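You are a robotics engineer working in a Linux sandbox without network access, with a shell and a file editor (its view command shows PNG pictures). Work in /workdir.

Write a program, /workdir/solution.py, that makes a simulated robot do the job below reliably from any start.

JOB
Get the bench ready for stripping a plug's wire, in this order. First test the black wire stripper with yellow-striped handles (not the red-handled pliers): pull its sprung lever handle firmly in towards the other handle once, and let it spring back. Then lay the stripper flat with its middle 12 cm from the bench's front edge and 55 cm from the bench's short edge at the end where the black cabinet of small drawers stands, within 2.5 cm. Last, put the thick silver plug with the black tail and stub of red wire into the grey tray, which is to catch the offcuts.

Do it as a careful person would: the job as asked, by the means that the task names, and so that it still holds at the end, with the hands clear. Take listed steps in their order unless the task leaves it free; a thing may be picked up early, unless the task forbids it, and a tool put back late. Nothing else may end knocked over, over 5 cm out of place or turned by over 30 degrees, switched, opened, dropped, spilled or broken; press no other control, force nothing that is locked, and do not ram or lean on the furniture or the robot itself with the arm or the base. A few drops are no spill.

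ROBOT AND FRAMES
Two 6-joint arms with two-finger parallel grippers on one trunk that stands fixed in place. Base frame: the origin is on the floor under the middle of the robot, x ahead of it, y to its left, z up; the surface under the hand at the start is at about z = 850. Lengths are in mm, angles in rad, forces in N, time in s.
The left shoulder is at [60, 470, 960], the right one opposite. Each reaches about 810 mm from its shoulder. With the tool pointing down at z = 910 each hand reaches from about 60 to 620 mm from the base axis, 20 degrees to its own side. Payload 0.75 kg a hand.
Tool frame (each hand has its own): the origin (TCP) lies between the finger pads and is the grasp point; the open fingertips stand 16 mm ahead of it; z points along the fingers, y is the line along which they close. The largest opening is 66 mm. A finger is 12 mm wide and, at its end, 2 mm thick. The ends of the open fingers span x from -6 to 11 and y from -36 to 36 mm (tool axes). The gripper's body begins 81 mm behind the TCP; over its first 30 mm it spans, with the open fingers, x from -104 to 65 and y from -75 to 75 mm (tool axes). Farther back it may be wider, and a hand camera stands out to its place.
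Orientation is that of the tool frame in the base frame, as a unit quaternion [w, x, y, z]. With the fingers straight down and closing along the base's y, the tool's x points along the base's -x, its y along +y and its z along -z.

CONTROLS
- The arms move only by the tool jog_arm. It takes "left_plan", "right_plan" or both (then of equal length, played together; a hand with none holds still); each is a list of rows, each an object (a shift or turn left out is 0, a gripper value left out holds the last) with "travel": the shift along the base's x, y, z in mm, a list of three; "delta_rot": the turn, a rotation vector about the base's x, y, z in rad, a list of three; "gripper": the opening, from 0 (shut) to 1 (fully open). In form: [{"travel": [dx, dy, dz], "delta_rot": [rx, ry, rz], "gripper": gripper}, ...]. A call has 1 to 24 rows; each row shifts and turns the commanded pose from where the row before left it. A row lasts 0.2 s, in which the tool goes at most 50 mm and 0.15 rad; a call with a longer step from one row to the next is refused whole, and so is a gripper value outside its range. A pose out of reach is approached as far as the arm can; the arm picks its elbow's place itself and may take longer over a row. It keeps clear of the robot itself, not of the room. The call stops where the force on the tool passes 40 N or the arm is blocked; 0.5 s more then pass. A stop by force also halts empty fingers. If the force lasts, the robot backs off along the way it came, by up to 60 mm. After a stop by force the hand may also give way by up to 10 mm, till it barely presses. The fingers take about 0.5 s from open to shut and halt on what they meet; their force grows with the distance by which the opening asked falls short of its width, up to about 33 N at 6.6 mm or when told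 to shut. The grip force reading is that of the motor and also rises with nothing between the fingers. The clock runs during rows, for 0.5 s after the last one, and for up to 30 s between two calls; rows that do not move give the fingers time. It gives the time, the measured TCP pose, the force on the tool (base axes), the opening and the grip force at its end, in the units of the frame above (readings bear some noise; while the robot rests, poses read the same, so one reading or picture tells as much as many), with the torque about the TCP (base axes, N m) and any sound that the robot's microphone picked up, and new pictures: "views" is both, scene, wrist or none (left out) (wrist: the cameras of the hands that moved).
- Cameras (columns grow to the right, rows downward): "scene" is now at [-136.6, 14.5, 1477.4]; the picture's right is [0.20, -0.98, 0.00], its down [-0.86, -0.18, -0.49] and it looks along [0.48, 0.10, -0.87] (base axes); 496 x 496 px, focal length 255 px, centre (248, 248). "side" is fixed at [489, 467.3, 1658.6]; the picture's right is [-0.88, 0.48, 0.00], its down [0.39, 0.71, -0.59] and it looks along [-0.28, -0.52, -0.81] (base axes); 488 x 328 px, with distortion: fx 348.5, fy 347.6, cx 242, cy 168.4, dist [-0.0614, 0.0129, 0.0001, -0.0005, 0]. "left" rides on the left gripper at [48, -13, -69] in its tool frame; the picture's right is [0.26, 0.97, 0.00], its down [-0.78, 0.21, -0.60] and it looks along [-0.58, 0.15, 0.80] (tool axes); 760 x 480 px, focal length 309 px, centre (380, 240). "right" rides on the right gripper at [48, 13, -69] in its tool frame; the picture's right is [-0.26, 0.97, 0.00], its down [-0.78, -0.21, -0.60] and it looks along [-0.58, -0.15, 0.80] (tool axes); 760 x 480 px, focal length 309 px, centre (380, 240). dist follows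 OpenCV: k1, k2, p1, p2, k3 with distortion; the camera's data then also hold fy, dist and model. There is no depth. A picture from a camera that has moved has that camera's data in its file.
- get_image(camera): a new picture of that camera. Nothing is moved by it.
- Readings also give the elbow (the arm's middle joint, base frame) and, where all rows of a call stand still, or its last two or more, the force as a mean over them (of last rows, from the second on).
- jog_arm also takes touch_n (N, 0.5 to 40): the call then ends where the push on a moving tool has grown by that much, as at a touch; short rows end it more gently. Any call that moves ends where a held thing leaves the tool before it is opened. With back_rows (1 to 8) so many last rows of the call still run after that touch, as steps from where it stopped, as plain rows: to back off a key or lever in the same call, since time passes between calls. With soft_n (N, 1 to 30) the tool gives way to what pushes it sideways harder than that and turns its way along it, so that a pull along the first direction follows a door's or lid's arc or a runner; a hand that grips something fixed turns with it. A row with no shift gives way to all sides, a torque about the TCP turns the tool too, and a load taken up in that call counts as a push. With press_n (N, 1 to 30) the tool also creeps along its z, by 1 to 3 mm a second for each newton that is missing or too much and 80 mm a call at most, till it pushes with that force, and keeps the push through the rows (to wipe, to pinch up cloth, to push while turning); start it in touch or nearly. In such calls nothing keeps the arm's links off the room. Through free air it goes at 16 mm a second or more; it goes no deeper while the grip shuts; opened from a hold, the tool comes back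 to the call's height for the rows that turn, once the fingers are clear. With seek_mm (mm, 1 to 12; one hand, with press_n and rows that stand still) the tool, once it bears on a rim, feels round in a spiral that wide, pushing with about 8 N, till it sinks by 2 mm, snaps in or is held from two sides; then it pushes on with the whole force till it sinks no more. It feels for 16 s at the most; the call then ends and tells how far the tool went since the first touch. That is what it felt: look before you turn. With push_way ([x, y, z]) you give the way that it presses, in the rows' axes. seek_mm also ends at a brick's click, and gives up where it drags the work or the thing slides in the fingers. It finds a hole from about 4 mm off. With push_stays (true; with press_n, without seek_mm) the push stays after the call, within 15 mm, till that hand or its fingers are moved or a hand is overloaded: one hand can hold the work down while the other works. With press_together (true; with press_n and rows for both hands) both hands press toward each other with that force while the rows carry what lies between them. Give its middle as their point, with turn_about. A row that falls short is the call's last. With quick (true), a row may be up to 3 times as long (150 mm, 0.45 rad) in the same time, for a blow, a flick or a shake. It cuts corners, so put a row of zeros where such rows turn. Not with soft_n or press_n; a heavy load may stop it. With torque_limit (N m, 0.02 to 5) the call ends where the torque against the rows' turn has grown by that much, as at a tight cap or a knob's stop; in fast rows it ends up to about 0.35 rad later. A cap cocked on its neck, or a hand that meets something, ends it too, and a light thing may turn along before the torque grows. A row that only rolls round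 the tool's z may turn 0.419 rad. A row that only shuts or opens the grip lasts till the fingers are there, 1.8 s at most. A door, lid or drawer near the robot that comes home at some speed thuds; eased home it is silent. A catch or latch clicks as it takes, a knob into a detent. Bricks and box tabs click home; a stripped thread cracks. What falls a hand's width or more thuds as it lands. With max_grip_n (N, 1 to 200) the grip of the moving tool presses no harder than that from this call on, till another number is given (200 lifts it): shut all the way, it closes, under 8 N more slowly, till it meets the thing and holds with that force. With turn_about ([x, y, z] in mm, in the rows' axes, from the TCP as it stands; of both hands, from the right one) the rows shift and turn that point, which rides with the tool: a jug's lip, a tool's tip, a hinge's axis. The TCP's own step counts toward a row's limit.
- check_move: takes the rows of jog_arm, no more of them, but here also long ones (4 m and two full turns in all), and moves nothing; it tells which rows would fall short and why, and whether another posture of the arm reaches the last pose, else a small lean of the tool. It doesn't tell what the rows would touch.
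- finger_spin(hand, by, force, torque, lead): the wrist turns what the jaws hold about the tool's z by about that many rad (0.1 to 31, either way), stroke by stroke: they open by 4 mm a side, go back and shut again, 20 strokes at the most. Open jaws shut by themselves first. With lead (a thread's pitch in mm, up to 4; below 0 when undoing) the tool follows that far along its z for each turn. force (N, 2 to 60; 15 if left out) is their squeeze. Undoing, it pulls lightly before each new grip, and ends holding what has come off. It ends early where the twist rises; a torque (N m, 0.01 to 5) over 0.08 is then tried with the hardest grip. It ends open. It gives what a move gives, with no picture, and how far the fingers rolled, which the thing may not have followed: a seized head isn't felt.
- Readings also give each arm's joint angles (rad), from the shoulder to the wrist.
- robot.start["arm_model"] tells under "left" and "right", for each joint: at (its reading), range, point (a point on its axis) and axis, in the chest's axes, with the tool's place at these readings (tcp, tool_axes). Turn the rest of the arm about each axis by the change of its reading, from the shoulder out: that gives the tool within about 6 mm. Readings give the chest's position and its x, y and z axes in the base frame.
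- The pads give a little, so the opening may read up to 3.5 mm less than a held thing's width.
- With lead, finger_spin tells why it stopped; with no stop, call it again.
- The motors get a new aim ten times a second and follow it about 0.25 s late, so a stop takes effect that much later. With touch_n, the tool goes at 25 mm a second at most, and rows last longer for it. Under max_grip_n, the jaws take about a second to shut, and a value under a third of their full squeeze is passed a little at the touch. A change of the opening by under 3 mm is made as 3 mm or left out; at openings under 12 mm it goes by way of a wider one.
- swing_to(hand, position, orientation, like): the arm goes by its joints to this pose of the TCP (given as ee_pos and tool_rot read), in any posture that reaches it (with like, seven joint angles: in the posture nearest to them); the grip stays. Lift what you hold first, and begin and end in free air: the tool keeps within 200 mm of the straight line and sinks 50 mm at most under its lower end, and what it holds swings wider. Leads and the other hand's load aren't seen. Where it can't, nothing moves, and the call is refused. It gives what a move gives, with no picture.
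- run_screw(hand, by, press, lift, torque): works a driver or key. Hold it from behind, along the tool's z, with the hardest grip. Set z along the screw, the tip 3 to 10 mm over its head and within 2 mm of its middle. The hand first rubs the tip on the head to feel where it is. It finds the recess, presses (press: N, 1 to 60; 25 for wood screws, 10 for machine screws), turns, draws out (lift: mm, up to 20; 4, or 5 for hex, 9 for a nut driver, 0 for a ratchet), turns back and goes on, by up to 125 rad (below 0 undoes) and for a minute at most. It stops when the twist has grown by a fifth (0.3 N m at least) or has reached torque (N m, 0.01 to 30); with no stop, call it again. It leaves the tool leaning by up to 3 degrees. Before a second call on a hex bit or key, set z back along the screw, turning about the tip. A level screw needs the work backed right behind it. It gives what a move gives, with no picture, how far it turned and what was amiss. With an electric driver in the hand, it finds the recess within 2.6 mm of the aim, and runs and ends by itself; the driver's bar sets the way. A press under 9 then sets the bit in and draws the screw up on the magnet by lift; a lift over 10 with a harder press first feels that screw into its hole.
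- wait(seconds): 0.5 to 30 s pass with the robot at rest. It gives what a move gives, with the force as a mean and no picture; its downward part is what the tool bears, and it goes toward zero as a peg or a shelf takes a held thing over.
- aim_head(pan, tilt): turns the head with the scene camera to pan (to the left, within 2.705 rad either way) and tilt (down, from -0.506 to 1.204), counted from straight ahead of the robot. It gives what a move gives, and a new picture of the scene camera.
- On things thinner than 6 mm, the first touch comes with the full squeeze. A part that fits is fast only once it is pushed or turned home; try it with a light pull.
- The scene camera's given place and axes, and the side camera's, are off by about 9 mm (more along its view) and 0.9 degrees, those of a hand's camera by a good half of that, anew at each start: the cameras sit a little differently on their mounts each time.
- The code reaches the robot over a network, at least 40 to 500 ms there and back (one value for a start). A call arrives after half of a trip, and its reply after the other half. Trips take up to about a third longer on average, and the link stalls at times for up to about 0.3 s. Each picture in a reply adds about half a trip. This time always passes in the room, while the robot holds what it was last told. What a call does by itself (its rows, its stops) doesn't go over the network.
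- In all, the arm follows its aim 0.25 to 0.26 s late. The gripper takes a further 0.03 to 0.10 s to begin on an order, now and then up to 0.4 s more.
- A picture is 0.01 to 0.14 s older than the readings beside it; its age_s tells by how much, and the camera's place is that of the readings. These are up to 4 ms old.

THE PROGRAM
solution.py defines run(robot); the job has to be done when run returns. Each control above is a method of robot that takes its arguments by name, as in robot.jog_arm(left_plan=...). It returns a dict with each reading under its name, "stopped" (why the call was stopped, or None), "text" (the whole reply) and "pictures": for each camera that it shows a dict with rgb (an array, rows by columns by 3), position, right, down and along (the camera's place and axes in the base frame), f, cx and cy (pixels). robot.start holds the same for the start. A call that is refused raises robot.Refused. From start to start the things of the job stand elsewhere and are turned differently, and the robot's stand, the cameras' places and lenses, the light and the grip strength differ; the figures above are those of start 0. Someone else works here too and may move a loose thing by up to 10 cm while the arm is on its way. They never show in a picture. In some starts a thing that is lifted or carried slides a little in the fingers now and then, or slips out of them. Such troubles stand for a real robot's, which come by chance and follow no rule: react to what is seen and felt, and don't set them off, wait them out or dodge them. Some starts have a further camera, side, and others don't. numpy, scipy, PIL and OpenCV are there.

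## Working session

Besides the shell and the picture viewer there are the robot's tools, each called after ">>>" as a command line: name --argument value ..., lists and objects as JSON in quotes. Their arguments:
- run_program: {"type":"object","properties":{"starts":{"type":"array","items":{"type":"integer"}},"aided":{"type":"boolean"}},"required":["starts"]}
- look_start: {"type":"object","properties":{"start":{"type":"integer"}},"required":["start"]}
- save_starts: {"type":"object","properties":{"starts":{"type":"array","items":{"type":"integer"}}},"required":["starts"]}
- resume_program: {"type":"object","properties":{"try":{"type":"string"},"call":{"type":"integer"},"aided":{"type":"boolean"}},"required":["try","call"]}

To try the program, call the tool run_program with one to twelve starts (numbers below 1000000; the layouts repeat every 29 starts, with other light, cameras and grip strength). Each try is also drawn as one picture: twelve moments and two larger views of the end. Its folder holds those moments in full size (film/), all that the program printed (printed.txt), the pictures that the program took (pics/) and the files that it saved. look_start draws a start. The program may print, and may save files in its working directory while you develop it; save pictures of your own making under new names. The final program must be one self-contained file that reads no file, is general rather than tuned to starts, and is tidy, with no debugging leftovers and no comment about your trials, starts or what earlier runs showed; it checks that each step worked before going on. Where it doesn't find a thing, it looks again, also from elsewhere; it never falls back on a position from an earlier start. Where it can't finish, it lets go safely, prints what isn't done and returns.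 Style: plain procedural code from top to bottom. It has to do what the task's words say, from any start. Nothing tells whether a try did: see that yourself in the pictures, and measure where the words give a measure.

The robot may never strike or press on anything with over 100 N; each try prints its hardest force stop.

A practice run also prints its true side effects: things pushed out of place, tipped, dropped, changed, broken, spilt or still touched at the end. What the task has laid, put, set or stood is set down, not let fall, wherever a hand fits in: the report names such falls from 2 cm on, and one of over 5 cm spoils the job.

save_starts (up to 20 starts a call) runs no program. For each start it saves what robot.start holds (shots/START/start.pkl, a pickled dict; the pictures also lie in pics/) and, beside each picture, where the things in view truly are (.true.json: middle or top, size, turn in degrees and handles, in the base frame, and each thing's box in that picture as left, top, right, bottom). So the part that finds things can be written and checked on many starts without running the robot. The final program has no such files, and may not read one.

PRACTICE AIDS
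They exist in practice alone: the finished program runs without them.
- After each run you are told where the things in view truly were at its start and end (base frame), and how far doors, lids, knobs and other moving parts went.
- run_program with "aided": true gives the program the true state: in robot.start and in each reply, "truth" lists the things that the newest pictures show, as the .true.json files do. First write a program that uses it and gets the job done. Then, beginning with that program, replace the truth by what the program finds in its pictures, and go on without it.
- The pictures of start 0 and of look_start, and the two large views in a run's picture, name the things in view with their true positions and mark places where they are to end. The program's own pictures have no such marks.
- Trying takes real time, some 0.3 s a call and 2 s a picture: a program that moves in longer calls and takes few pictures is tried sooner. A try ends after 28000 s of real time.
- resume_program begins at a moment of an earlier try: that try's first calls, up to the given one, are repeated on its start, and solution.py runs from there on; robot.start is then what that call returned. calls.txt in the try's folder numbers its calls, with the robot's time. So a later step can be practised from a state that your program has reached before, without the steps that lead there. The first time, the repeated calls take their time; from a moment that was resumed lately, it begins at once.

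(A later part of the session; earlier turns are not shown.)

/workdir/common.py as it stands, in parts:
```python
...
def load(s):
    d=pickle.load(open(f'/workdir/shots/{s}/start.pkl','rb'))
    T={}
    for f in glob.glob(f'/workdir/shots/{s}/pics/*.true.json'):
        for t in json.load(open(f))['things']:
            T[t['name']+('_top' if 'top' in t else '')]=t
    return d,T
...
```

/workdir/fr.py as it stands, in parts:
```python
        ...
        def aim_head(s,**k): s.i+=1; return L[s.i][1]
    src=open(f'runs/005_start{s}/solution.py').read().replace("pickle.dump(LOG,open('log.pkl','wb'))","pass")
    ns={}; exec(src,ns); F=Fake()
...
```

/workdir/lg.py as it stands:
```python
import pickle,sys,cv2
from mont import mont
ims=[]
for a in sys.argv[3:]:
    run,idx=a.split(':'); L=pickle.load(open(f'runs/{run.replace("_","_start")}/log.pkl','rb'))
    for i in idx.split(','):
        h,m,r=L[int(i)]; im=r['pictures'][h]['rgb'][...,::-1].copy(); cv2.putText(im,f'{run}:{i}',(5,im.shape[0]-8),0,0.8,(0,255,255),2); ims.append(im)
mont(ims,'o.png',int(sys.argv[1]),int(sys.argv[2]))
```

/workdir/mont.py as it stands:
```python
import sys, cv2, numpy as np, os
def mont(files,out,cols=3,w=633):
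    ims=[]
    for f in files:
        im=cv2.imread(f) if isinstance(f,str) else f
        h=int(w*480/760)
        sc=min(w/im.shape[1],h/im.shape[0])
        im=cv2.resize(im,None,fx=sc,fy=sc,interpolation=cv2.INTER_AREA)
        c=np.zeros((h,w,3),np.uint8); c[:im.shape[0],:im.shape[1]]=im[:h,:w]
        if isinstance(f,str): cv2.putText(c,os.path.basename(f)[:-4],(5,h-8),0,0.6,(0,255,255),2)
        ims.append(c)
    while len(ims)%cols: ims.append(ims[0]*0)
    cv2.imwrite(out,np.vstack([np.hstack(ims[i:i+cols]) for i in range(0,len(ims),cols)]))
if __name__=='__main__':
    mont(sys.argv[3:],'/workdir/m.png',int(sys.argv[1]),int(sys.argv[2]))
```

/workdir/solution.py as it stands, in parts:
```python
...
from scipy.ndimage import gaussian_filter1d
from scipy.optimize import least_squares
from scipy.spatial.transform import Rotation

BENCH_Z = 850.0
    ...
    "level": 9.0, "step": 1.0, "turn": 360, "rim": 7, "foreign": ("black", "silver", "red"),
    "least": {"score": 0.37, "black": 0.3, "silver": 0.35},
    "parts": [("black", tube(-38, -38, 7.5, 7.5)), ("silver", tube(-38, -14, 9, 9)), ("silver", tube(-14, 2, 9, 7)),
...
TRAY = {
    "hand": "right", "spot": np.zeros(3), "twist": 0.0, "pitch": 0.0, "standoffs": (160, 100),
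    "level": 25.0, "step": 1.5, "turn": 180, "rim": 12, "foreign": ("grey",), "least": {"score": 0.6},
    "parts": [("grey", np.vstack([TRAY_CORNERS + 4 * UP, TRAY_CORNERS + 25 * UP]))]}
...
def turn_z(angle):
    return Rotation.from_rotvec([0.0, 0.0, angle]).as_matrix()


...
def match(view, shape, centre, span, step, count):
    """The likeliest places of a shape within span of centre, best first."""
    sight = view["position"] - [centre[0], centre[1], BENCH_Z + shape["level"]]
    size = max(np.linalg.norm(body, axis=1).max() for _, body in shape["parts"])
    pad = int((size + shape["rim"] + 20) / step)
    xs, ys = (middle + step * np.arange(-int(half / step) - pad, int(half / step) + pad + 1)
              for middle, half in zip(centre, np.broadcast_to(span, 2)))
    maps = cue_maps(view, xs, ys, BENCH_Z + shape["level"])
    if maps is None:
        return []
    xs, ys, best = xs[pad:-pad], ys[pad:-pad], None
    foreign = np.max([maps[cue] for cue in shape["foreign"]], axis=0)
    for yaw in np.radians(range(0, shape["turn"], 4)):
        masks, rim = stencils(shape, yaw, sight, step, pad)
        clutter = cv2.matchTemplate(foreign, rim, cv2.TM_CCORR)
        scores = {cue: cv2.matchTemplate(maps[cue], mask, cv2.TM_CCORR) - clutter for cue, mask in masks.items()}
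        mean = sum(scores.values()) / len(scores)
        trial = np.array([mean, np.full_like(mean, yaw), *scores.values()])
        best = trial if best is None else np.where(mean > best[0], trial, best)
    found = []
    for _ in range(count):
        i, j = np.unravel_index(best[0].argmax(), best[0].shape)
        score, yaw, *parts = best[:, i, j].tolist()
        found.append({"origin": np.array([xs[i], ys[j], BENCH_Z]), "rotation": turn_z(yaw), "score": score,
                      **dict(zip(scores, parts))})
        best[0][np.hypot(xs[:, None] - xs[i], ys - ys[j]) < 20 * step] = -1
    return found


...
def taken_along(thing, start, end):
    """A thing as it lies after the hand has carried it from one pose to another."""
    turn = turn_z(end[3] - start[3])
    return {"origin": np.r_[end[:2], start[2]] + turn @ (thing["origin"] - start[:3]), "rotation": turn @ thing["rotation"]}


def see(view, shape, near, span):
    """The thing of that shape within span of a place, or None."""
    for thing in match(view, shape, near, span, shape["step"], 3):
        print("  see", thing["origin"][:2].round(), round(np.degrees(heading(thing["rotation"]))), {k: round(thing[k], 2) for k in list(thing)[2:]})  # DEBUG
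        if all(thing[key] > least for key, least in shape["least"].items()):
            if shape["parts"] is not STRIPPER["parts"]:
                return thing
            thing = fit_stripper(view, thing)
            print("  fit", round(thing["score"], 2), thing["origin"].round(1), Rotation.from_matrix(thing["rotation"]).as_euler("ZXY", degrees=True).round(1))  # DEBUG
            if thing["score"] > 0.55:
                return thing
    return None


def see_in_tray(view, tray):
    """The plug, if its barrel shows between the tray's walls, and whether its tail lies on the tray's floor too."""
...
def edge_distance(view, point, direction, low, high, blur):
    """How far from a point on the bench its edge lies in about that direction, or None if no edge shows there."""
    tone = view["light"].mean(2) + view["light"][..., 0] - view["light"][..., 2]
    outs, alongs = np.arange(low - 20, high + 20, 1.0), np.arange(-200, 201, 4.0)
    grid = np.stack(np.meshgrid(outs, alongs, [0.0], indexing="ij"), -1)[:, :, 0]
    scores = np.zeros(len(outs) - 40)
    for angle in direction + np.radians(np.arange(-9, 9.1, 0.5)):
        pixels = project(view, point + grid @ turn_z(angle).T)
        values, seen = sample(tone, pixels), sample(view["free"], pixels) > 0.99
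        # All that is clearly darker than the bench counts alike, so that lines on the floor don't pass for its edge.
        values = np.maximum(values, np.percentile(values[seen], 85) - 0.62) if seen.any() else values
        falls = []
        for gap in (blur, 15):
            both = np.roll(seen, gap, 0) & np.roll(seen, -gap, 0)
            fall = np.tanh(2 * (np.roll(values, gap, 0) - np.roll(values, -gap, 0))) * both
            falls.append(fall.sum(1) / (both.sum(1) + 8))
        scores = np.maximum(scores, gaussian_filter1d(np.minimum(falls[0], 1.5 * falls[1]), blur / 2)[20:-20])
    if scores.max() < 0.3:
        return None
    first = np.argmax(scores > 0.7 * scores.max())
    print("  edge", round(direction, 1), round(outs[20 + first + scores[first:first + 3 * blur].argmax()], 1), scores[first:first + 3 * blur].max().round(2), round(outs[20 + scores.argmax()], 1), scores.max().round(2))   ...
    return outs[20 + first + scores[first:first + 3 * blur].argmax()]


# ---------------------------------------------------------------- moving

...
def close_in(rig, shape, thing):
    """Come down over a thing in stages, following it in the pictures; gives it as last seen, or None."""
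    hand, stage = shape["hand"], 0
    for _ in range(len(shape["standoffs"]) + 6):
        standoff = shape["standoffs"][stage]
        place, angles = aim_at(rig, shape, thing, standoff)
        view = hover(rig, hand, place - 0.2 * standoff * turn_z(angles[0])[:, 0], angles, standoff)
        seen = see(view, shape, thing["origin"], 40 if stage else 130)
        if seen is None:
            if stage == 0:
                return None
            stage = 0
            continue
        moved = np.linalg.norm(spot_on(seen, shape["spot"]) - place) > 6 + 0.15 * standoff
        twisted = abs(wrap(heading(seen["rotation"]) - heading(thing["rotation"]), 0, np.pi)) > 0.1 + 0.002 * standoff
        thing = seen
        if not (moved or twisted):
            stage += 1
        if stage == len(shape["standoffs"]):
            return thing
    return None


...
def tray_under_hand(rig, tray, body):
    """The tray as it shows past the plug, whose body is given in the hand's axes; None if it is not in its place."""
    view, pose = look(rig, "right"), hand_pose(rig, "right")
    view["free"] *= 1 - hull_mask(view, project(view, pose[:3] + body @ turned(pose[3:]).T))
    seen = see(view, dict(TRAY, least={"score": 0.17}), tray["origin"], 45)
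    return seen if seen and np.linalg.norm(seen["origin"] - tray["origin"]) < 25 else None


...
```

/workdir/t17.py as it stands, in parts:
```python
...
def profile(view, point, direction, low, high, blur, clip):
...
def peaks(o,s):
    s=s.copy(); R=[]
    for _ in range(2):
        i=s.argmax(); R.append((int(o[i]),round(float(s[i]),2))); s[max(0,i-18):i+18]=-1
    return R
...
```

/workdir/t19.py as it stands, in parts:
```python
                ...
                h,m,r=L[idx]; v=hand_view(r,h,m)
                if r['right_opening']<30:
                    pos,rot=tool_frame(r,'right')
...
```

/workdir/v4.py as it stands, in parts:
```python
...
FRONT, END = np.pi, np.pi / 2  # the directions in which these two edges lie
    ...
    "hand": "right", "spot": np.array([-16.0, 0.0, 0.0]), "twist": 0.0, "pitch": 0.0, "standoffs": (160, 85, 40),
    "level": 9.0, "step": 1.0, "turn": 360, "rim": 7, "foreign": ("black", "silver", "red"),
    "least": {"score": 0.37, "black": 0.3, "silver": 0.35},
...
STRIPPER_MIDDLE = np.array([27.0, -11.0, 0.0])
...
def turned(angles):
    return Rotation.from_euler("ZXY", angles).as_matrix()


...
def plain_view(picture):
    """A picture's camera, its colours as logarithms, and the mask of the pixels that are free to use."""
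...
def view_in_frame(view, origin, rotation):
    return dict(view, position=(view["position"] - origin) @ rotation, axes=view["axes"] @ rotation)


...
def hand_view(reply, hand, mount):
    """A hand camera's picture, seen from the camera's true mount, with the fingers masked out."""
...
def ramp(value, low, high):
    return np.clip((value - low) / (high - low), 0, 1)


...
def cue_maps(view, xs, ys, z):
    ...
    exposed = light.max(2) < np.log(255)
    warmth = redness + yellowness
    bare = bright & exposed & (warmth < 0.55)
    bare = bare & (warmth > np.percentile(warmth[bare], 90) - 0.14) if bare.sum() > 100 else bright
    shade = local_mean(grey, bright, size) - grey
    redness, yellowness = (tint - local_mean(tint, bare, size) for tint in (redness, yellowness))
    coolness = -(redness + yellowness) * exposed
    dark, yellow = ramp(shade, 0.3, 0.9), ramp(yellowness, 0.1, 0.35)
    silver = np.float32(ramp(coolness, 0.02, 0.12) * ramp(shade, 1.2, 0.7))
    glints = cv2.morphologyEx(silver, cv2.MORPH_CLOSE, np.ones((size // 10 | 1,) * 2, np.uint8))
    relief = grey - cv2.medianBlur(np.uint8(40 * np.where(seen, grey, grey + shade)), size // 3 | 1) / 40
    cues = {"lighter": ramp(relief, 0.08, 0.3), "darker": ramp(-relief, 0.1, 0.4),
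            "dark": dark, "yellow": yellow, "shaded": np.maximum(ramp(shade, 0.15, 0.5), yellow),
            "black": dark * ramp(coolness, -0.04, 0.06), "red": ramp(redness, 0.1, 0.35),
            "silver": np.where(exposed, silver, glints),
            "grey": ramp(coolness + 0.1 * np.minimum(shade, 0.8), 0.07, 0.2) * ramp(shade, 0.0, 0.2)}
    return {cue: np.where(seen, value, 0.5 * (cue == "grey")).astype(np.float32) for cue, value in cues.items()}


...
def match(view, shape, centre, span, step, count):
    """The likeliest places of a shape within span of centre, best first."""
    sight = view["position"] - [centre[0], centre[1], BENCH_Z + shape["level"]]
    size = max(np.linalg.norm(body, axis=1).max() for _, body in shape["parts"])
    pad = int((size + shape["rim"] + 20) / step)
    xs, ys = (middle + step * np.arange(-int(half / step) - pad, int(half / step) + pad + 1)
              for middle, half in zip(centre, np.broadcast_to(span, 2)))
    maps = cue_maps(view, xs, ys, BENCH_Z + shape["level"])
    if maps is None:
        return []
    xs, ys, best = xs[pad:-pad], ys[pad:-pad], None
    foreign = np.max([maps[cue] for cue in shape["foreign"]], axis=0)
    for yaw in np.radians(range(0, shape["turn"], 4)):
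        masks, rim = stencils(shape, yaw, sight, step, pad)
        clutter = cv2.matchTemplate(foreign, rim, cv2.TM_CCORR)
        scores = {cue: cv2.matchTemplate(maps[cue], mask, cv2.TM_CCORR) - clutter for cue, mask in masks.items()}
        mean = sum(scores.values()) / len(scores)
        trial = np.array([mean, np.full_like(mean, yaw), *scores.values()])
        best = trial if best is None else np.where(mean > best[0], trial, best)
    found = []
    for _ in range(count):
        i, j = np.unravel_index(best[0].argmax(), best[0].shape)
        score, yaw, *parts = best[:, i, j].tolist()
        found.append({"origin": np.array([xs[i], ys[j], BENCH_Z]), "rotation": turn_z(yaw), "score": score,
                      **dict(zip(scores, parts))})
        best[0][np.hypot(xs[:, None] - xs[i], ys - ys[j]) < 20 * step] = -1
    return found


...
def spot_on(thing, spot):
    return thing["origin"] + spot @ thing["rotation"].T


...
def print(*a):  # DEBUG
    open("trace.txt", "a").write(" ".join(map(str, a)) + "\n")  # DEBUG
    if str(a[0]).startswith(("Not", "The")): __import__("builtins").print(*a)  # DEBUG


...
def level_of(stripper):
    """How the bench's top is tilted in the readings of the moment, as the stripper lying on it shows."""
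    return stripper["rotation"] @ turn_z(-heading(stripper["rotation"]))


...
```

View /workdir/o.png

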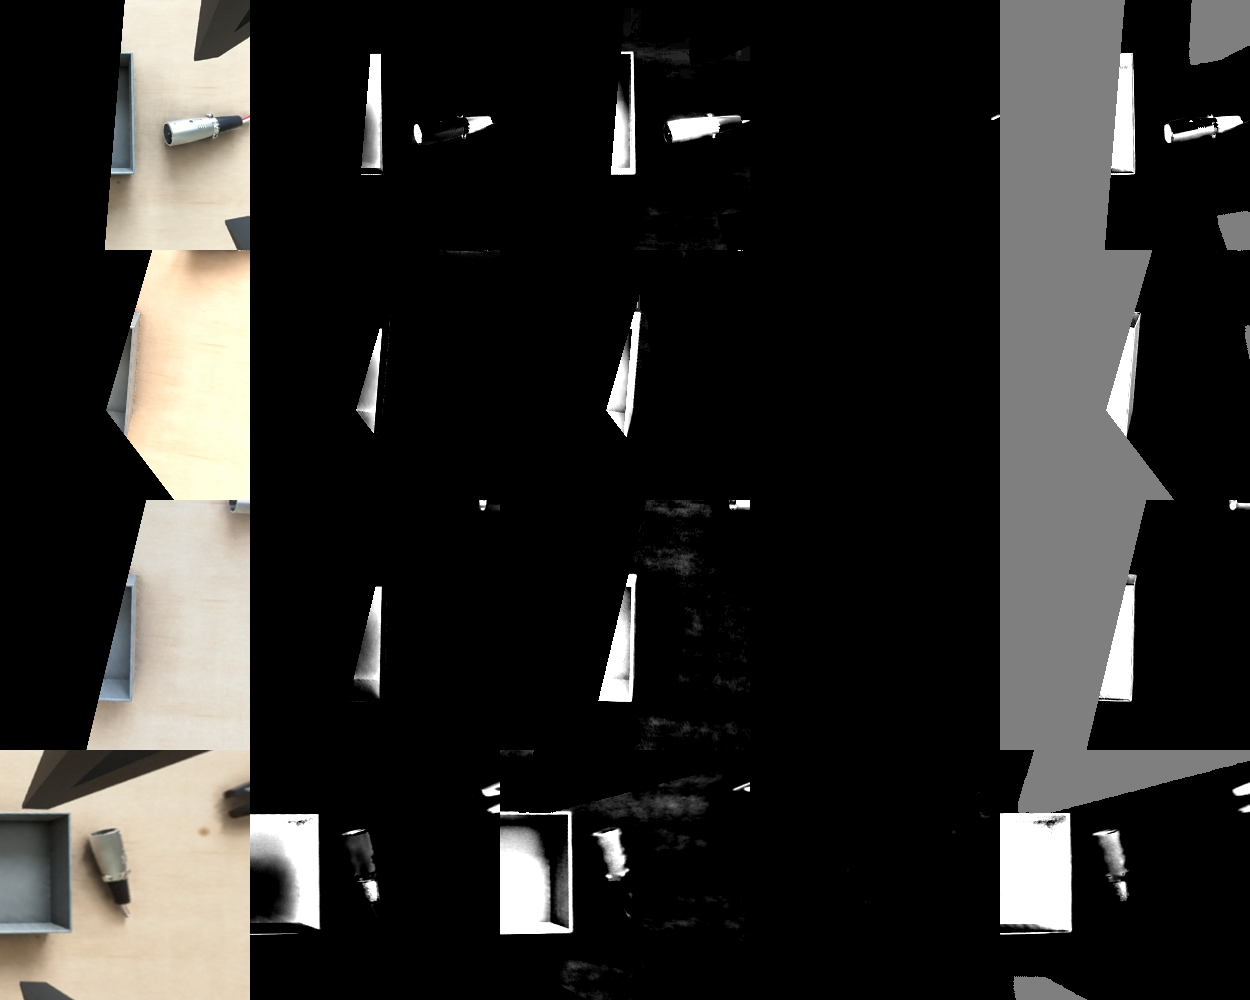

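```bash
cd /workdir && python - <<'E'
s=open('v4.py').read()
a=s.replace('''    silver = np.float32(ramp(coolness, 0.02, 0.12) * ramp(shade, 1.2, 0.7))
''','''    silver = np.float32(ramp(coolness, 0.0, 0.1) * ramp(shade, 1.2, 0.7) * ramp(shade, 0.0, 0.12))
''').replace('''"black": dark * ramp(coolness, -0.04, 0.06),''','''"black": np.maximum(dark * ramp(coolness, -0.04, 0.06), ramp(shade, 1.0, 1.4)),''').replace('''"silver": np.where(exposed, silver, glints),''','''"silver": np.where(exposed & (shade > 0.12), silver, glints),''').replace('''"foreign": ("black", "silver", "red"),''','''"foreign": ("black", "grey", "red"),''')
open('va.py','w').write(a)
E
python ev.py va right 26; python ev.py va scene 8
```

```text
n 170 pct [0.29 0.37 0.42 0.45 0.51 0.64]
009_start11 16 222 [0.29, 0.67, 0.26, -0.06] -2 bad [0.06, 0.19, -0.5, 0.49]
012_start127 16 236 [0.33, 0.64, 0.42, -0.08] 2 bad [0.1, 0.2, -0.45, 0.54]
010_start103 16 216 [0.36, 0.32, 0.36, 0.41] -4 bad [0.08, 0.28, -0.48, 0.46]
011_start111 41 204 [0.37, 0.32, 0.43, 0.35] 4 bad [0.31, 0.46, 0.63, -0.15]
011_start111 44 162 [0.37, 0.63, -0.0, 0.49] 0 bad [0.19, 0.31, 0.58, -0.33]
011_start111 26 160 [0.38, 0.65, -0.0, 0.48] 0 bad [0.21, 0.33, 0.6, -0.29]
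011_start111 21 209 [0.38, 0.38, 0.39, 0.37] 4 bad [0.24, 0.36, 0.55, -0.21]
011_start111 59 223 [0.4, 0.41, 0.39, 0.4] 4 bad [0.31, 0.41, 0.63, -0.13]
011_start111 27 285 [0.42, 0.46, 0.36, 0.44] 4 bad [0.32, 0.25, 0.82, -0.11]
011_start111 55 222 [0.42, 0.33, 0.55, 0.38] 4 bad [0.32, 0.42, 0.68, -0.13]
011_start111 45 287 [0.42, 0.44, 0.37, 0.46] 4 bad [0.32, 0.23, 0.82, -0.1]
011_start115 21 254 [0.43, 0.74, -0.02, 0.57] -1 bad None
011_start111 20 289 [0.43, 0.42, 0.46, 0.42] 4 bad [0.27, 0.2, 0.76, -0.15]
011_start111 58 271 [0.44, 0.48, 0.36, 0.47] 4 bad [0.31, 0.27, 0.77, -0.09]
011_start111 36 287 [0.45, 0.54, 0.28, 0.51] 4 bad [0.33, 0.26, 0.82, -0.08]
011_start111 22 270 [0.45, 0.45, 0.41, 0.49] 4 bad [0.29, 0.25, 0.73, -0.1]
011_start111 23 223 [0.45, 0.5, 0.25, 0.58] 4 bad [0.35, 0.34, 0.81, -0.1]
011_start111 56 270 [0.45, 0.47, 0.39, 0.48] 4 bad [0.29, 0.24, 0.74, -0.13]
011_start111 53 205 [0.45, 0.65, -0.0, 0.69] 0 bad [0.24, -0.05, 0.86, -0.09]
011_start115 20 301 [0.45, 0.73, -0.02, 0.64] -1 bad [0.14, 0.65, -0.26, 0.04]
011_start111 54 271 [0.46, 0.47, 0.42, 0.48] 4 bad [0.31, 0.28, 0.74, -0.11]
007_start24 23 163 [0.46, 0.68, -0.0, 0.71] 0 bad [0.28, 0.43, 0.63, -0.2]
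011_start111 32 222 [0.46, 0.45, 0.3, 0.64] 4 bad [0.34, 0.34, 0.78, -0.1]
011_start111 30 208 [0.47, 0.47, 0.32, 0.61] 4 bad [0.25, 0.32, 0.66, -0.22]
011_start111 35 159 [0.47, 0.7, -0.0, 0.71] 0 bad [0.23, 0.34, 0.59, -0.24]
012_start127 15 279 [0.47, 0.71, 0.43, 0.26] 2 bad [0.11, 0.43, -0.49, 0.4]
bad:
012_start121 29 [625. -16.] [0.51, 0.68, 0.74, 0.09]
012_start123 18 [621. -17.] [0.4, 0.33, 0.81, 0.06]
007_start24 24 [662. -22.] [0.36, 0.52, 0.71, -0.14]
012_start121 28 [626. -13.] [0.36, 0.28, 0.77, 0.04]
011_start111 34 [656. -26.] [0.36, 0.44, 0.71, -0.07]
009_start24 18 [662. -15.] [0.36, 0.16, 0.83, 0.09]
bad with black,silver>0.2:
008_start6 23 [340.  97.] [0.31, 0.59, -0.12, 0.47]
011_start116 18 [ 578. -184.] [0.3, 0.73, -0.04, 0.22]
012_start122 18 [337.  98.] [0.28, 0.52, -0.13, 0.44]
011_start117 28 [ 415. -197.] [0.26, 0.5, -0.28, 0.58]
008_start6 24 [344.  97.] [0.24, 0.61, -0.12, 0.24]
009_start6 18 [344.  96.] [0.24, 0.5, -0.18, 0.41]
yaw err [3. 5. 7. 7.] pass 164
n 45 pct [0.   0.14 0.29 0.3  0.36 0.42]
011_start111 39 920 None None bad [0.35, 0.52, 0.58, -0.06]
011_start116 17 883 [0.16, 0.2, -0.0, 0.29] 2 bad [0.18, 0.64, -0.18, 0.08]
011_start118 31 757 [0.29, 0.21, -0.0, 0.65] 0 bad [0.21, 0.63, -0.25, 0.25]
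011_start119 17 773 [0.29, 0.17, -0.0, 0.7] -1 bad [0.22, 0.54, 0.03, 0.1]
010_start102 26 799 [0.29, 0.37, -0.0, 0.51] -1 bad [0.19, 0.6, -0.26, 0.23]
011_start114 17 783 [0.31, 0.37, -0.0, 0.56] -1 bad [0.18, 0.45, -0.0, 0.09]
012_start122 17 789 [0.32, 0.42, -0.0, 0.54] 1 bad [0.21, 0.51, -0.01, 0.14]
012_start125 17 829 [0.32, 0.29, -0.0, 0.67] 3 bad [0.18, 0.43, -0.0, 0.12]
bad:
009_start24 17 [398. 108.] [0.39, 0.42, 0.71, 0.03]
009_start21 26 [ 605. -348.] [0.36, 0.61, 0.44, 0.02]
011_start111 39 [ 625. -185.] [0.35, 0.52, 0.58, -0.06]
012_start126 17 [322.  85.] [0.35, 0.31, 0.58, 0.15]
012_start126 17 [ 532. -440.] [0.34, 0.23, 0.71, 0.09]
009_start24 17 [ 600. -395.] [0.34, 0.39, 0.67, -0.03]
bad with black,silver>0.2:
008_start33 17 [330.  18.] [0.25, 0.64, -0.25, 0.34]
009_start11 17 [345.   0.] [0.24, 0.55, -0.25, 0.4]
010_start106 17 [322.  32.] [0.23, 0.56, -0.23, 0.36]
011_start117 26 [315.  20.] [0.21, 0.6, -0.24, 0.28]
012_start120 21 [335.  25.] [0.21, 0.61, -0.22, 0.25]
011_start118 31 [322.  58.] [0.21, 0.63, -0.25, 0.25]
first 43
```

```bash
cd /workdir && python - <<'E'
s=open('va.py').read()
a=s.replace('''        mean = sum(scores.values()) / len(scores)
''','''        mean = sum(scores.values()) / len(scores)
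        mean = np.min([mean] + [scores[cue] + 0.1 for cue in scores if cue in shape["least"]], axis=0)
''')
open('vb.py','w').write(a)
E
python ev.py vb right 14; python ev.py vb scene 8
```

```text
n 170 pct [0.12 0.37 0.41 0.45 0.51 0.64]
012_start127 16 236 [0.12, 0.39, -0.04, 0.02] 6 bad [0.1, 0.2, -0.45, 0.54]
009_start11 16 222 [0.14, 0.42, -0.05, 0.04] 2 bad [0.06, 0.19, -0.5, 0.49]
010_start103 16 216 [0.36, 0.32, 0.36, 0.41] -4 bad [0.08, 0.28, -0.48, 0.46]
011_start111 41 204 [0.37, 0.32, 0.43, 0.35] 4 bad None
011_start111 44 162 [0.37, 0.63, -0.0, 0.49] 0 bad None
011_start111 26 160 [0.38, 0.65, -0.0, 0.48] 0 bad None
011_start111 21 209 [0.38, 0.38, 0.39, 0.37] 4 bad [0.08, -0.02, -0.02, 0.29]
011_start111 59 223 [0.4, 0.41, 0.39, 0.4] 4 bad None
012_start127 15 279 [0.4, 0.65, 0.32, 0.3] 2 bad [0.11, 0.43, -0.49, 0.4]
009_start11 15 262 [0.41, 0.62, 0.31, 0.31] -2 bad [0.1, 0.59, -0.4, 0.1]
011_start111 27 285 [0.42, 0.46, 0.36, 0.44] 4 bad [0.12, 0.34, -0.01, 0.02]
011_start111 55 222 [0.42, 0.33, 0.55, 0.38] 4 bad None
011_start111 45 287 [0.42, 0.44, 0.37, 0.46] 4 bad [0.11, 0.36, -0.03, 0.01]
011_start115 21 254 [0.43, 0.74, -0.02, 0.57] -1 bad None
bad:
008_start6 23 [340.  97.] [0.31, 0.59, -0.12, 0.47]
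011_start116 18 [ 578. -184.] [0.3, 0.73, -0.04, 0.22]
011_start116 19 [ 576. -182.] [0.3, 0.73, -0.04, 0.2]
012_start128 23 [ 593. -230.] [0.28, 0.69, -0.05, 0.19]
012_start122 18 [337.  98.] [0.28, 0.52, -0.13, 0.44]
011_start113 27 [ 628. -177.] [0.27, 0.69, -0.04, 0.17]
bad with black,silver>0.2:
008_start6 23 [340.  97.] [0.31, 0.59, -0.12, 0.47]
011_start116 18 [ 578. -184.] [0.3, 0.73, -0.04, 0.22]
012_start122 18 [337.  98.] [0.28, 0.52, -0.13, 0.44]
011_start117 28 [ 415. -197.] [0.26, 0.5, -0.28, 0.58]
008_start6 24 [344.  97.] [0.24, 0.61, -0.12, 0.24]
009_start6 18 [344.  96.] [0.24, 0.5, -0.18, 0.41]
yaw err [3. 5. 7. 7.] pass 164
n 45 pct [0.16 0.25 0.28 0.3  0.36 0.42]
011_start116 17 883 [0.16, 0.2, -0.0, 0.29] 2 bad [0.18, 0.64, -0.18, 0.08]
011_start111 39 920 [0.27, 0.31, 0.31, 0.18] -4 bad [0.2, 0.23, 0.29, 0.1]
011_start119 17 773 [0.28, 0.18, -0.0, 0.67] 3 bad [0.21, 0.52, 0.03, 0.11]
011_start118 31 757 [0.29, 0.21, -0.0, 0.65] 0 bad [0.21, 0.63, -0.25, 0.25]
010_start102 26 799 [0.29, 0.37, -0.0, 0.51] -1 bad [0.19, 0.6, -0.26, 0.23]
011_start114 17 783 [0.31, 0.37, -0.0, 0.56] -1 bad [0.18, 0.45, -0.0, 0.09]
012_start122 17 789 [0.32, 0.42, -0.0, 0.54] 1 bad [0.21, 0.51, -0.01, 0.14]
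012_start125 17 829 [0.32, 0.29, -0.0, 0.67] 3 bad [0.18, 0.43, -0.0, 0.12]
bad:
012_start126 17 [322.  80.] [0.27, 0.28, 0.45, 0.17]
011_start110 21 [ 650. -265.] [0.26, 0.35, 0.31, 0.16]
010_start109 17 [ 560. -195.] [0.25, 0.43, 0.26, 0.15]
010_start109 17 [330.  55.] [0.25, 0.15, 0.56, 0.16]
008_start33 17 [330.  18.] [0.25, 0.64, -0.25, 0.34]
011_start110 21 [ 630. -190.] [0.24, 0.57, -0.01, 0.15]
bad with black,silver>0.2:
008_start33 17 [330.  18.] [0.25, 0.64, -0.25, 0.34]
009_start11 17 [345.   0.] [0.24, 0.55, -0.25, 0.4]
010_start106 17 [322.  32.] [0.23, 0.56, -0.23, 0.36]
011_start117 26 [315.  20.] [0.21, 0.6, -0.24, 0.28]
012_start120 21 [335.  25.] [0.21, 0.61, -0.22, 0.25]
011_start118 31 [322.  58.] [0.21, 0.63, -0.25, 0.25]
first 44
```

```bash
cd /workdir && cat > mg.py <<'E'
import glob,re,sys,numpy as np
T=[];St=[];Fi=[];E=[];G=[]
for d in sorted(sum([glob.glob(f'runs/{a}_start*') for a in sys.argv[1:]],[])):
    t=open(d+'/trace.txt').read().splitlines(); look=None; first=True; o=66
    for k,l in enumerate(t):
        m=re.match(r'[lr] t.* o(\S+) g',l)
        if m: o=float(m.group(1))
        m=re.match(r'  (look|scene) (\d+)',l)
        if m: look=int(m.group(2)); first=True
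        if l.startswith('  see') and first:
            first=False
            s=float(re.search(r"'score': (\S+?),",l).group(1))
            if "'grey'" in l: T.append((s,d[5:],look,o))
            if "'yellow'" in l:
                f=float(t[k+1].split()[1]) if t[k+1].startswith('  fit') else None
                St.append((s,d[5:],look,f))
        if l.startswith('  edge'): E.append((float(l.split()[3]),d[5:],look,l))
print('tray free',sorted(x for x in T if x[3]>60)[:8]); print('tray held',sorted(x for x in T if x[3]<60)[:6])
print('stripper',sorted(St,key=lambda x:x[0])[:22]); print('fit',sorted([x for x in St if x[3] is not None],key=lambda x:x[3])[:10])
for e in sorted(E)[:6]: print(e)
E
python mg.py 010 011 012
```

```text
tray free [(0.75, '011_start118', 30, 66.0), (0.75, '011_start118', 36, 65.6), (0.75, '011_start118', 43, 66.0), (0.76, '010_start101', 16, 66.0), (0.76, '011_start117', 25, 66.0), (0.76, '012_start124', 27, 66.0), (0.77, '010_start104', 35, 66.0), (0.77, '011_start113', 38, 65.9)]
tray held [(0.23, '010_start101', 21, 18.0), (0.23, '011_start118', 41, 18.0), (0.26, '011_start113', 36, 17.9), (0.28, '010_start109', 21, 18.1), (0.28, '011_start116', 21, 17.9), (0.28, '012_start122', 21, 18.0)]
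stripper [(0.05, '011_start110', 4, None), (0.08, '010_start102', 4, None), (0.08, '012_start124', 4, None), (0.09, '010_start108', 11, None), (0.14, '011_start113', 4, None), (0.14, '011_start117', 11, None), (0.18, '011_start118', 11, None), (0.28, '012_start121', 11, 0.25), (0.29, '010_start105', 4, 0.72), (0.37, '012_start120', 4, 0.47), (0.41, '010_start109', 5, 0.64), (0.42, '011_start112', 11, 0.78), (0.42, '011_start114', 5, 0.81), (0.44, '010_start109', 6, 0.86), (0.44, '011_start117', 12, 0.78), (0.46, '011_start115', 5, 0.78), (0.47, '010_start108', 5, 0.89), (0.47, '010_start109', 4, 0.86), (0.47, '011_start118', 6, 0.97), (0.47, '011_start118', 12, 0.78), (0.48, '010_start109', 3, 1.0), (0.48, '011_start114', 4, 0.97)]
fit [(0.28, '012_start121', 11, 0.25), (0.37, '012_start120', 4, 0.47), (0.54, '012_start124', 5, 0.56), (0.41, '010_start109', 5, 0.64), (0.54, '010_start105', 6, 0.69), (0.57, '012_start123', 5, 0.69), (0.5, '012_start128', 5, 0.69), (0.29, '010_start105', 4, 0.72), (0.51, '011_start111', 5, 0.72), (0.6, '011_start119', 5, 0.72)]
(0.36, '012_start124', 30, '  edge 3.1 118.0 0.36 166.0 0.4')
(0.44, '012_start124', 17, '  edge 3.1 119.1 0.44 119.1 0.44')
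(0.46, '010_start101', 0, '  edge 3.1 298.0 0.46 298.0 0.46')
(0.47, '010_start107', 14, '  edge 3.1 119.2 0.47 119.2 0.47')
(0.47, '011_start119', 0, '  edge 1.6 664.0 0.47 664.0 0.47')
(0.48, '011_start114', 0, '  edge 1.6 639.0 0.48 639.0 0.48')
```

```bash
cd /workdir && grep -n "edge" runs/012_start124/trace.txt; cat t17.py; python lg.py 2 760 012_124:17,30 010_107:14 012_124:16
```

```text
4:  edge 3.1 252.0 0.6 252.0 0.6
5:  edge 1.6 599.0 0.62 599.0 0.62
6:Done: finding the bench's edges
58:  edge 1.6 251.2 0.52 251.2 0.52
63:  edge 3.1 104.9 0.55 104.9 0.55
102:  edge 1.6 540.7 0.63 540.7 0.63
107:  edge 3.1 119.1 0.44 119.1 0.44
170:  edge 1.6 538.7 0.56 538.7 0.56
175:  edge 3.1 118.0 0.36 166.0 0.4
import pickle,sys,glob,re
from solution import *
from builtins import print
np.set_printoptions(suppress=True,linewidth=200)
def profile(view, point, direction, low, high, blur, clip):
    tone = view["light"].mean(2) + view["light"][..., 0] - view["light"][..., 2]
    outs, alongs = np.arange(low - 20, high + 20, 1.0), np.arange(-200, 201, 4.0)
    grid = np.stack(np.meshgrid(outs, alongs, [0.0], indexing="ij"), -1)[:, :, 0]
    scores = np.zeros(len(outs) - 40)
    for angle in direction + np.radians(np.arange(-9, 9.1, 0.5)):
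        pixels = project(view, point + grid @ turn_z(angle).T)
        values, seen = sample(tone, pixels), sample(view["free"], pixels) > 0.99
        if clip and seen.any(): values=np.maximum(values,np.percentile(values[seen],85)-clip)
        falls = []
        for gap in (blur, 15):
            both = np.roll(seen, gap, 0) & np.roll(seen, -gap, 0)
            fall = np.tanh(2 * (np.roll(values, gap, 0) - np.roll(values, -gap, 0))) * both
            falls.append(fall.sum(1) / (both.sum(1) + 8))
        scores = np.maximum(scores, gaussian_filter1d(np.minimum(falls[0], 1.5 * falls[1]), blur / 2)[20:-20])
    return outs[20:-20],scores
def peaks(o,s):
    s=s.copy(); R=[]
    for _ in range(2):
        i=s.argmax(); R.append((int(o[i]),round(float(s[i]),2))); s[max(0,i-18):i+18]=-1
    return R
if __name__=='__main__':
  for d in sorted(glob.glob('runs/00[78]*')):
    t=open(d+'/trace.txt').read().splitlines(); L=pickle.load(open(d+'/log.pkl','rb'))
    print(d); n=0
    for k,l in enumerate(t):
        if l.startswith('  look'): idx=int(l.split()[1])
        if l.startswith('  fit'): nums=[float(x) for x in re.findall(r'-?\d+\.?\d*',l)]
        if l.startswith('  edge') and k>6:
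            n+=1
            if n>4 and not (d.endswith('15') and n>12): continue
            h,m,r=L[idx]; v=hand_view(r,h,m); seen={'origin':np.array(nums[1:4]),'rotation':turned(np.radians(nums[4:7]))}
            v=view_in_frame(v,spot_on(seen,STRIPPER_MIDDLE),level_of(seen)); dirn=FRONT if l.split()[1]=='3.1' else END; c=float(l.split()[2])
            print('  ',idx,l.split()[1],*[peaks(*profile(v,np.zeros(3),dirn,c-90,c+90,3,cl)) for cl in (0,0.9,0.7)])
    v=plain_view(L[0][2]['pictures']['scene'])
    print('   scene',*[peaks(*profile(v,np.array([500.,0,850]),FRONT,50,450,5,cl)) for cl in (0,0.9,0.7)])
    print('   scene',*[peaks(*profile(v,np.array([450.,0,850]),END,350,900,7,cl)) for cl in (0,0.9,0.7)])
```

View /workdir/o.png

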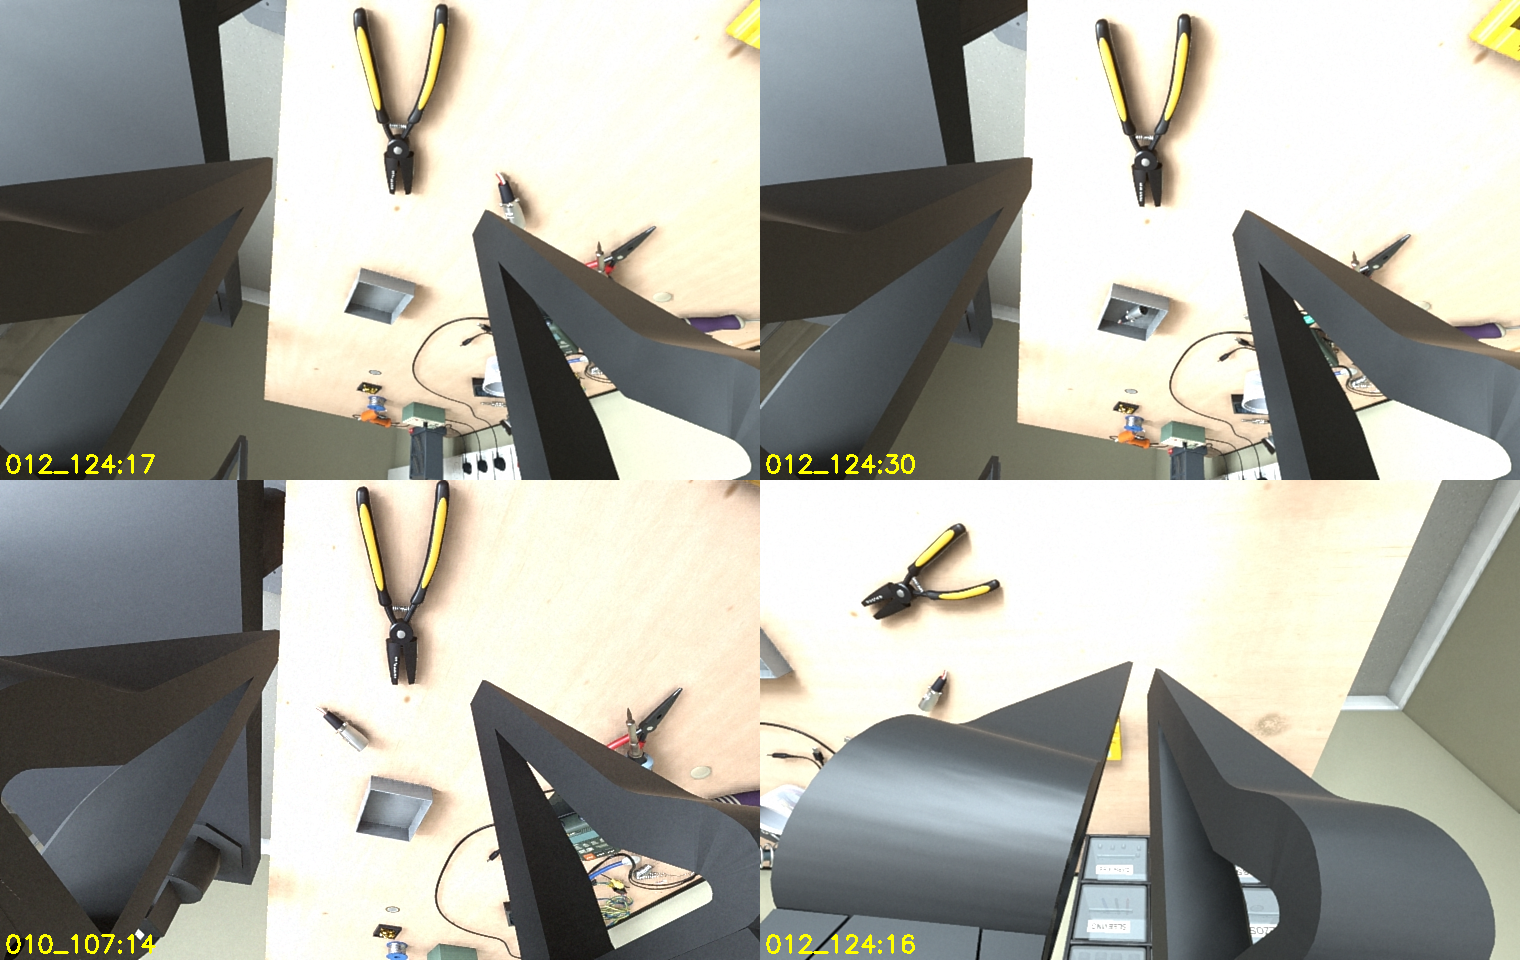

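```bash
cd /workdir && cat > t23.py <<'E'
from t17 import *
from multiprocessing import Pool
cv2.setNumThreads(1)
def job(d):
    t=open(d+'/trace.txt').read().splitlines(); L=pickle.load(open(d+'/log.pkl','rb')); R=[]
    for k,l in enumerate(t):
        if l.startswith(('  look','  scene')): idx=int(l.split()[1])
        if l.startswith('  fit'): nums=[float(x) for x in re.findall(r'-?\d+\.?\d*',l)]
        if l.startswith('  edge'):
            h,m,r=L[idx]; dirn=FRONT if l.split()[1]=='3.1' else END; c=float(l.split()[2])
            if h=='scene':
                v=plain_view(r['pictures']['scene'])
                if dirn==FRONT: o,s=profile(v,np.array([500.,0,850]),FRONT,50,450,5,0.62); ahead=c
                else: o,s=profile(v,np.array([700-ahead,0,850]),END,350,900,7,0.62)
            else:
                v=hand_view(r,h,m); seen={'origin':np.array(nums[1:4]),'rotation':turned(np.radians(nums[4:7]))}
                v=view_in_frame(v,spot_on(seen,STRIPPER_MIDDLE),level_of(seen))
                o,s=profile(v,np.zeros(3),dirn,c-110,c+100,3,0.62)
            g=25 if h=='scene' else 14
            R.append((h,l.split()[1],d[5:],idx,round(float(s[np.abs(o-c)<4].max()),2),round(float(s[o<c-g].max()),2),int(o[s[o<c-g].argmax()]-c),round(float(s[o>c+g].max()),2)))
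    return R
if __name__=='__main__':
    with Pool(2) as p: R=sum(p.map(job,sorted(sum([glob.glob(f'runs/{a}_start*') for a in sys.argv[1:]],[]))),[])
    for h in ('scene','left'):
        for dn in ('3.1','1.6'):
            Q=[r[2:] for r in R if r[0]==h and r[1]==dn]; print(h,dn,len(Q))
            print('  weakest',sorted(Q,key=lambda r:r[2])[:3]); print('  inner',sorted(Q,key=lambda r:-r[3])[:3]); print('  outer',sorted(Q,key=lambda r:r[2]/max(r[5],.01))[:3])
E
time python t23.py 008 009 010 011 012
```

```text
scene 3.1 41
  weakest [('010_start101', 0, 0.46, 0.07, -26, 0.4), ('010_start103', 0, 0.51, 0.09, -170, 0.28), ('012_start127', 0, 0.54, 0.14, -110, 0.15)]
  inner [('011_start111', 0, 0.6, 0.2, -28, 0.29), ('010_start102', 0, 0.68, 0.17, -139, 0.13), ('008_start24', 0, 0.63, 0.16, -31, 0.13)]
  outer [('010_start101', 0, 0.46, 0.07, -26, 0.4), ('010_start103', 0, 0.51, 0.09, -170, 0.28), ('011_start111', 0, 0.6, 0.2, -28, 0.29)]
scene 1.6 41
  weakest [('011_start119', 0, 0.47, 0.11, -248, 0.23), ('011_start114', 0, 0.48, 0.1, -235, 0.17), ('011_start118', 0, 0.51, 0.12, -240, 0.1)]
  inner [('012_start122', 0, 0.63, 0.17, -301, 0.07), ('012_start126', 0, 0.73, 0.16, -244, 0.18), ('011_start110', 0, 0.71, 0.15, -242, 0.18)]
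  outer [('010_start103', 0, 0.53, 0.1, -243, 0.27), ('011_start119', 0, 0.47, 0.11, -248, 0.23), ('010_start108', 0, 0.54, 0.09, -235, 0.22)]
left 3.1 135
  weakest [('008_start15', 42, 0.29, 0.52, -50, 0.07), ('008_start15', 52, 0.3, 0.51, -50, 0.09), ('012_start124', 30, 0.36, 0.04, -16, 0.4)]
  inner [('008_start15', 42, 0.29, 0.52, -50, 0.07), ('008_start15', 52, 0.3, 0.51, -50, 0.09), ('008_start15', 47, 0.62, 0.27, -83, 0.18)]
  outer [('012_start124', 30, 0.36, 0.04, -16, 0.4), ('012_start124', 17, 0.43, 0.1, -15, 0.41), ('009_start21', 22, 0.39, 0.03, -15, 0.37)]
left 1.6 135
  weakest [('012_start124', 11, 0.52, 0.14, -15, 0.12), ('008_start24', 7, 0.55, 0.17, -15, 0.14), ('009_start24', 7, 0.56, 0.16, -15, 0.14)]
  inner [('011_start117', 21, 0.7, 0.2, -15, 0.16), ('011_start119', 12, 0.65, 0.2, -15, 0.27), ('008_start6', 17, 0.69, 0.19, -15, 0.15)]
  outer [('012_start124', 29, 0.56, 0.15, -15, 0.47), ('012_start124', 16, 0.63, 0.17, -15, 0.44), ('010_start103', 12, 0.67, 0.19, -15, 0.34)]
real	0m25.789s
user	0m42.876s
sys	0m1.551s
```

```bash
cd /workdir && python - <<'E'
s=open('vb.py').read()
def rep(a,b):
    global s
    assert s.count(a)==1,(s.count(a),a)
    s=s.replace(a,b)
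rep('''from scipy.optimize import least_squares
''','''from scipy.optimize import least_squares
from scipy.signal import find_peaks
''')
i=s.index('    if scores.max() < 0.3:'); j=s.index('# ---------------------------------------------------------------- moving')
s=s[:i]+'''    peaks, _ = find_peaks(scores, height=max(0.26, scores.max() / 2), prominence=0.06)
    if len(peaks): print("  edge", round(direction, 1), round(outs[20 + peaks[0]], 1), scores[peaks[0]].round(2), round(outs[20 + scores.argmax()], 1), scores.max().round(2))  # DEBUG
    return outs[20 + peaks[0]] if len(peaks) else None


'''+s[j:]
rep('''"least": {"score": 0.37, "black": 0.3, "silver": 0.35},''','''"least": {"score": 0.35, "black": 0.25, "silver": 0.3},''')
rep('''def see(view, shape, near, span):
    """The thing of that shape within span of a place, or None."""''','''def see(view, shape, near, span, strictness=1.0):
    """The thing of that shape within span of a place, or None; one that is only being followed may show less well."""''')
rep('''thing[key] > least for key''','''thing[key] > strictness * least for key''')
rep('''        seen = see(view, shape, thing["origin"], 40 if stage else 130)
''','''        seen = see(view, shape, thing["origin"], *((40, 0.75) if stage else (130, 1.0)))
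''')
rep('''seen = see(view, dict(TRAY, least={"score": 0.17}), tray["origin"], 45)''','''seen = see(view, TRAY, tray["origin"], 45, strictness=0.27)''')
rep('''        mean = sum(scores.values()) / len(scores)
        mean = np.min([mean] + [scores[cue] + 0.1 for cue in scores if cue in shape["least"]], axis=0)
        trial = np.array([mean, np.full_like(mean, yaw), *scores.values()])
        best = trial if best is None else np.where(mean > best[0], trial, best)
''','''        limits = [scores[cue] + 0.1 for cue in scores if cue in shape["least"]]
        score = np.min([sum(scores.values()) / len(scores), *limits], axis=0)
        trial = np.array([score, np.full_like(score, yaw), *scores.values()])
        best = trial if best is None else np.where(score > best[0], trial, best)
''')
rep('''    """The likeliest places of a shape within span of centre, best first."""''','''    """The likeliest places of a shape within span of centre, best first; none scores much over a part that it needs."""''')
rep('''    return {"origin": np.r_[end[:2], start[2]] + turn @ (thing["origin"] - start[:3]), "rotation": turn @ thing["rotation"]}''','''    return {"origin": np.r_[end[:2], start[2]] + turn @ (thing["origin"] - start[:3]),
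            "rotation": turn @ thing["rotation"]}''')
open('solution.py','w').write(s)
E
cat > t24.py <<'E'
import pickle,sys,glob,re
import solution as S
from solution import *
from builtins import print
from multiprocessing import Pool
S.print=lambda *a:None
cv2.setNumThreads(1)
def job(d):
    t=open(d+'/trace.txt').read().splitlines(); L=pickle.load(open(d+'/log.pkl','rb')); R=[]; Tr=[]; done=set()
    for k,l in enumerate(t):
        if l.startswith(('  look','  scene')): idx=int(l.split()[1])
        if l.startswith('  fit'): nums=[float(x) for x in re.findall(r'-?\d+\.?\d*',l)]
        if l.startswith('  see') and "'grey'" in l:
            n=[float(x) for x in re.findall(r'-?\d+\.?\d*',l)]; tray={'origin':np.array([n[0],n[1],850.]),'rotation':turn_z(np.radians(n[2]))}
            if L[idx][2]['right_opening']>60:
                h,m,r=L[idx]; last=idx
                if any('grey' in x for x in t[k+1:k+5]): continue
                p,w=see_in_tray(hand_view(r,h,m),tray); Tr.append((idx,p is not None,w,None if p is None else round(p['lighter'],2)))
        if l.startswith('  edge'):
            h,m,r=L[idx]; dirn=FRONT if l.split()[1]=='3.1' else END; c=float(l.split()[2])
            if h=='scene':
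                v=plain_view(r['pictures']['scene'])
                if dirn==FRONT: e=edge_distance(v,np.array([500.,0,850]),FRONT,50,450,5); ahead=c
                else: e=edge_distance(v,np.array([700-ahead,0,850]),END,350,900,7)
            else:
                v=hand_view(r,h,m); seen={'origin':np.array(nums[1:4]),'rotation':turned(np.radians(nums[4:7]))}
                v=view_in_frame(v,spot_on(seen,STRIPPER_MIDDLE),level_of(seen))
                e=edge_distance(v,np.zeros(3),dirn,c-90,c+70,3)
            R.append(999 if e is None else round(e-c))
    return d[5:],min(R),max(R),Tr
if __name__=='__main__':
    with Pool(2) as p:
        for r in p.map(job,sorted(sum([glob.glob(f'runs/{a}_start*') for a in sys.argv[1:]],[]))): print(*r)
E
time python t24.py 009 010 011 012
```

```text
009_start11 -1 4 [(16, False, False, None), (23, True, True, 0.84)]
009_start15 -1 4 [(17, False, False, None), (24, True, True, 0.85)]
009_start21 -1 4 [(25, False, False, None), (32, True, True, 0.82), (39, True, True, 0.78)]
009_start24 0 4 [(16, False, False, None), (22, False, False, None), (30, True, True, 0.64)]
009_start6 -1 4 [(16, False, False, None), (23, True, True, 0.76)]
009_start9 -2 4 [(26, False, False, None), (34, True, True, 0.64)]
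010_start100 0 0 [(16, False, False, None), (23, True, True, 0.88)]
010_start101 0 0 [(16, False, False, None), (23, True, True, 0.76)]
010_start102 0 1 [(25, False, False, None), (32, True, True, 0.81)]
010_start103 0 0 [(16, False, False, None), (23, True, True, 0.75)]
010_start104 -1 0 [(21, False, False, None), (27, False, False, None), (35, True, True, 0.87)]
010_start105 -1 0 [(17, False, False, None), (24, True, True, 0.85)]
010_start106 -1 0 [(16, False, False, None), (23, True, True, 0.86)]
010_start107 0 0 [(18, False, False, None), (25, True, True, 0.85)]
010_start108 0 1 [(25, False, False, None), (32, True, True, 0.56)]
010_start109 0 1 [(16, False, False, None), (23, True, True, 0.84)]
011_start110 0 1 [(20, False, False, None), (27, True, True, 0.94)]
011_start111 0 1 [(16, False, False, None)]
011_start112 0 1 [(22, False, False, None), (29, True, True, 0.87)]
011_start113 -1 0 [(25, False, False, None), (31, False, False, None), (38, True, True, 0.91)]
011_start114 0 0 [(16, False, False, None), (23, True, True, 0.79)]
011_start115 0 0 [(21, False, False, None), (28, True, True, 0.85)]
011_start116 0 0 [(16, False, False, None), (23, True, True, 0.87)]
011_start117 0 0 [(25, False, False, None), (32, True, True, 0.85)]
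011_start118 0 0 [(30, False, False, None), (36, False, False, None), (43, True, True, 0.83)]
011_start119 -1 1 [(16, False, False, None), (23, True, True, 0.91)]
012_start120 0 0 [(20, False, False, None), (27, True, True, 0.88)]
012_start121 0 0 [(25, False, False, None), (32, True, True, 0.9)]
012_start122 0 0 [(16, False, False, None), (23, True, True, 0.85)]
012_start123 -1 0 [(16, False, False, None), (23, True, True, 0.87)]
012_start124 0 1 [(20, False, False, None), (27, True, True, 0.68)]
012_start125 0 0 [(16, False, False, None), (23, True, True, 0.66)]
012_start126 -1 0 [(16, False, False, None), (23, True, True, 0.88)]
012_start127 -1 0 [(16, False, False, None), (23, True, True, 0.68)]
012_start128 -1 0 [(21, False, False, None), (28, True, True, 0.66)]
real	0m47.139s
user	1m19.615s
sys	0m1.371s
```

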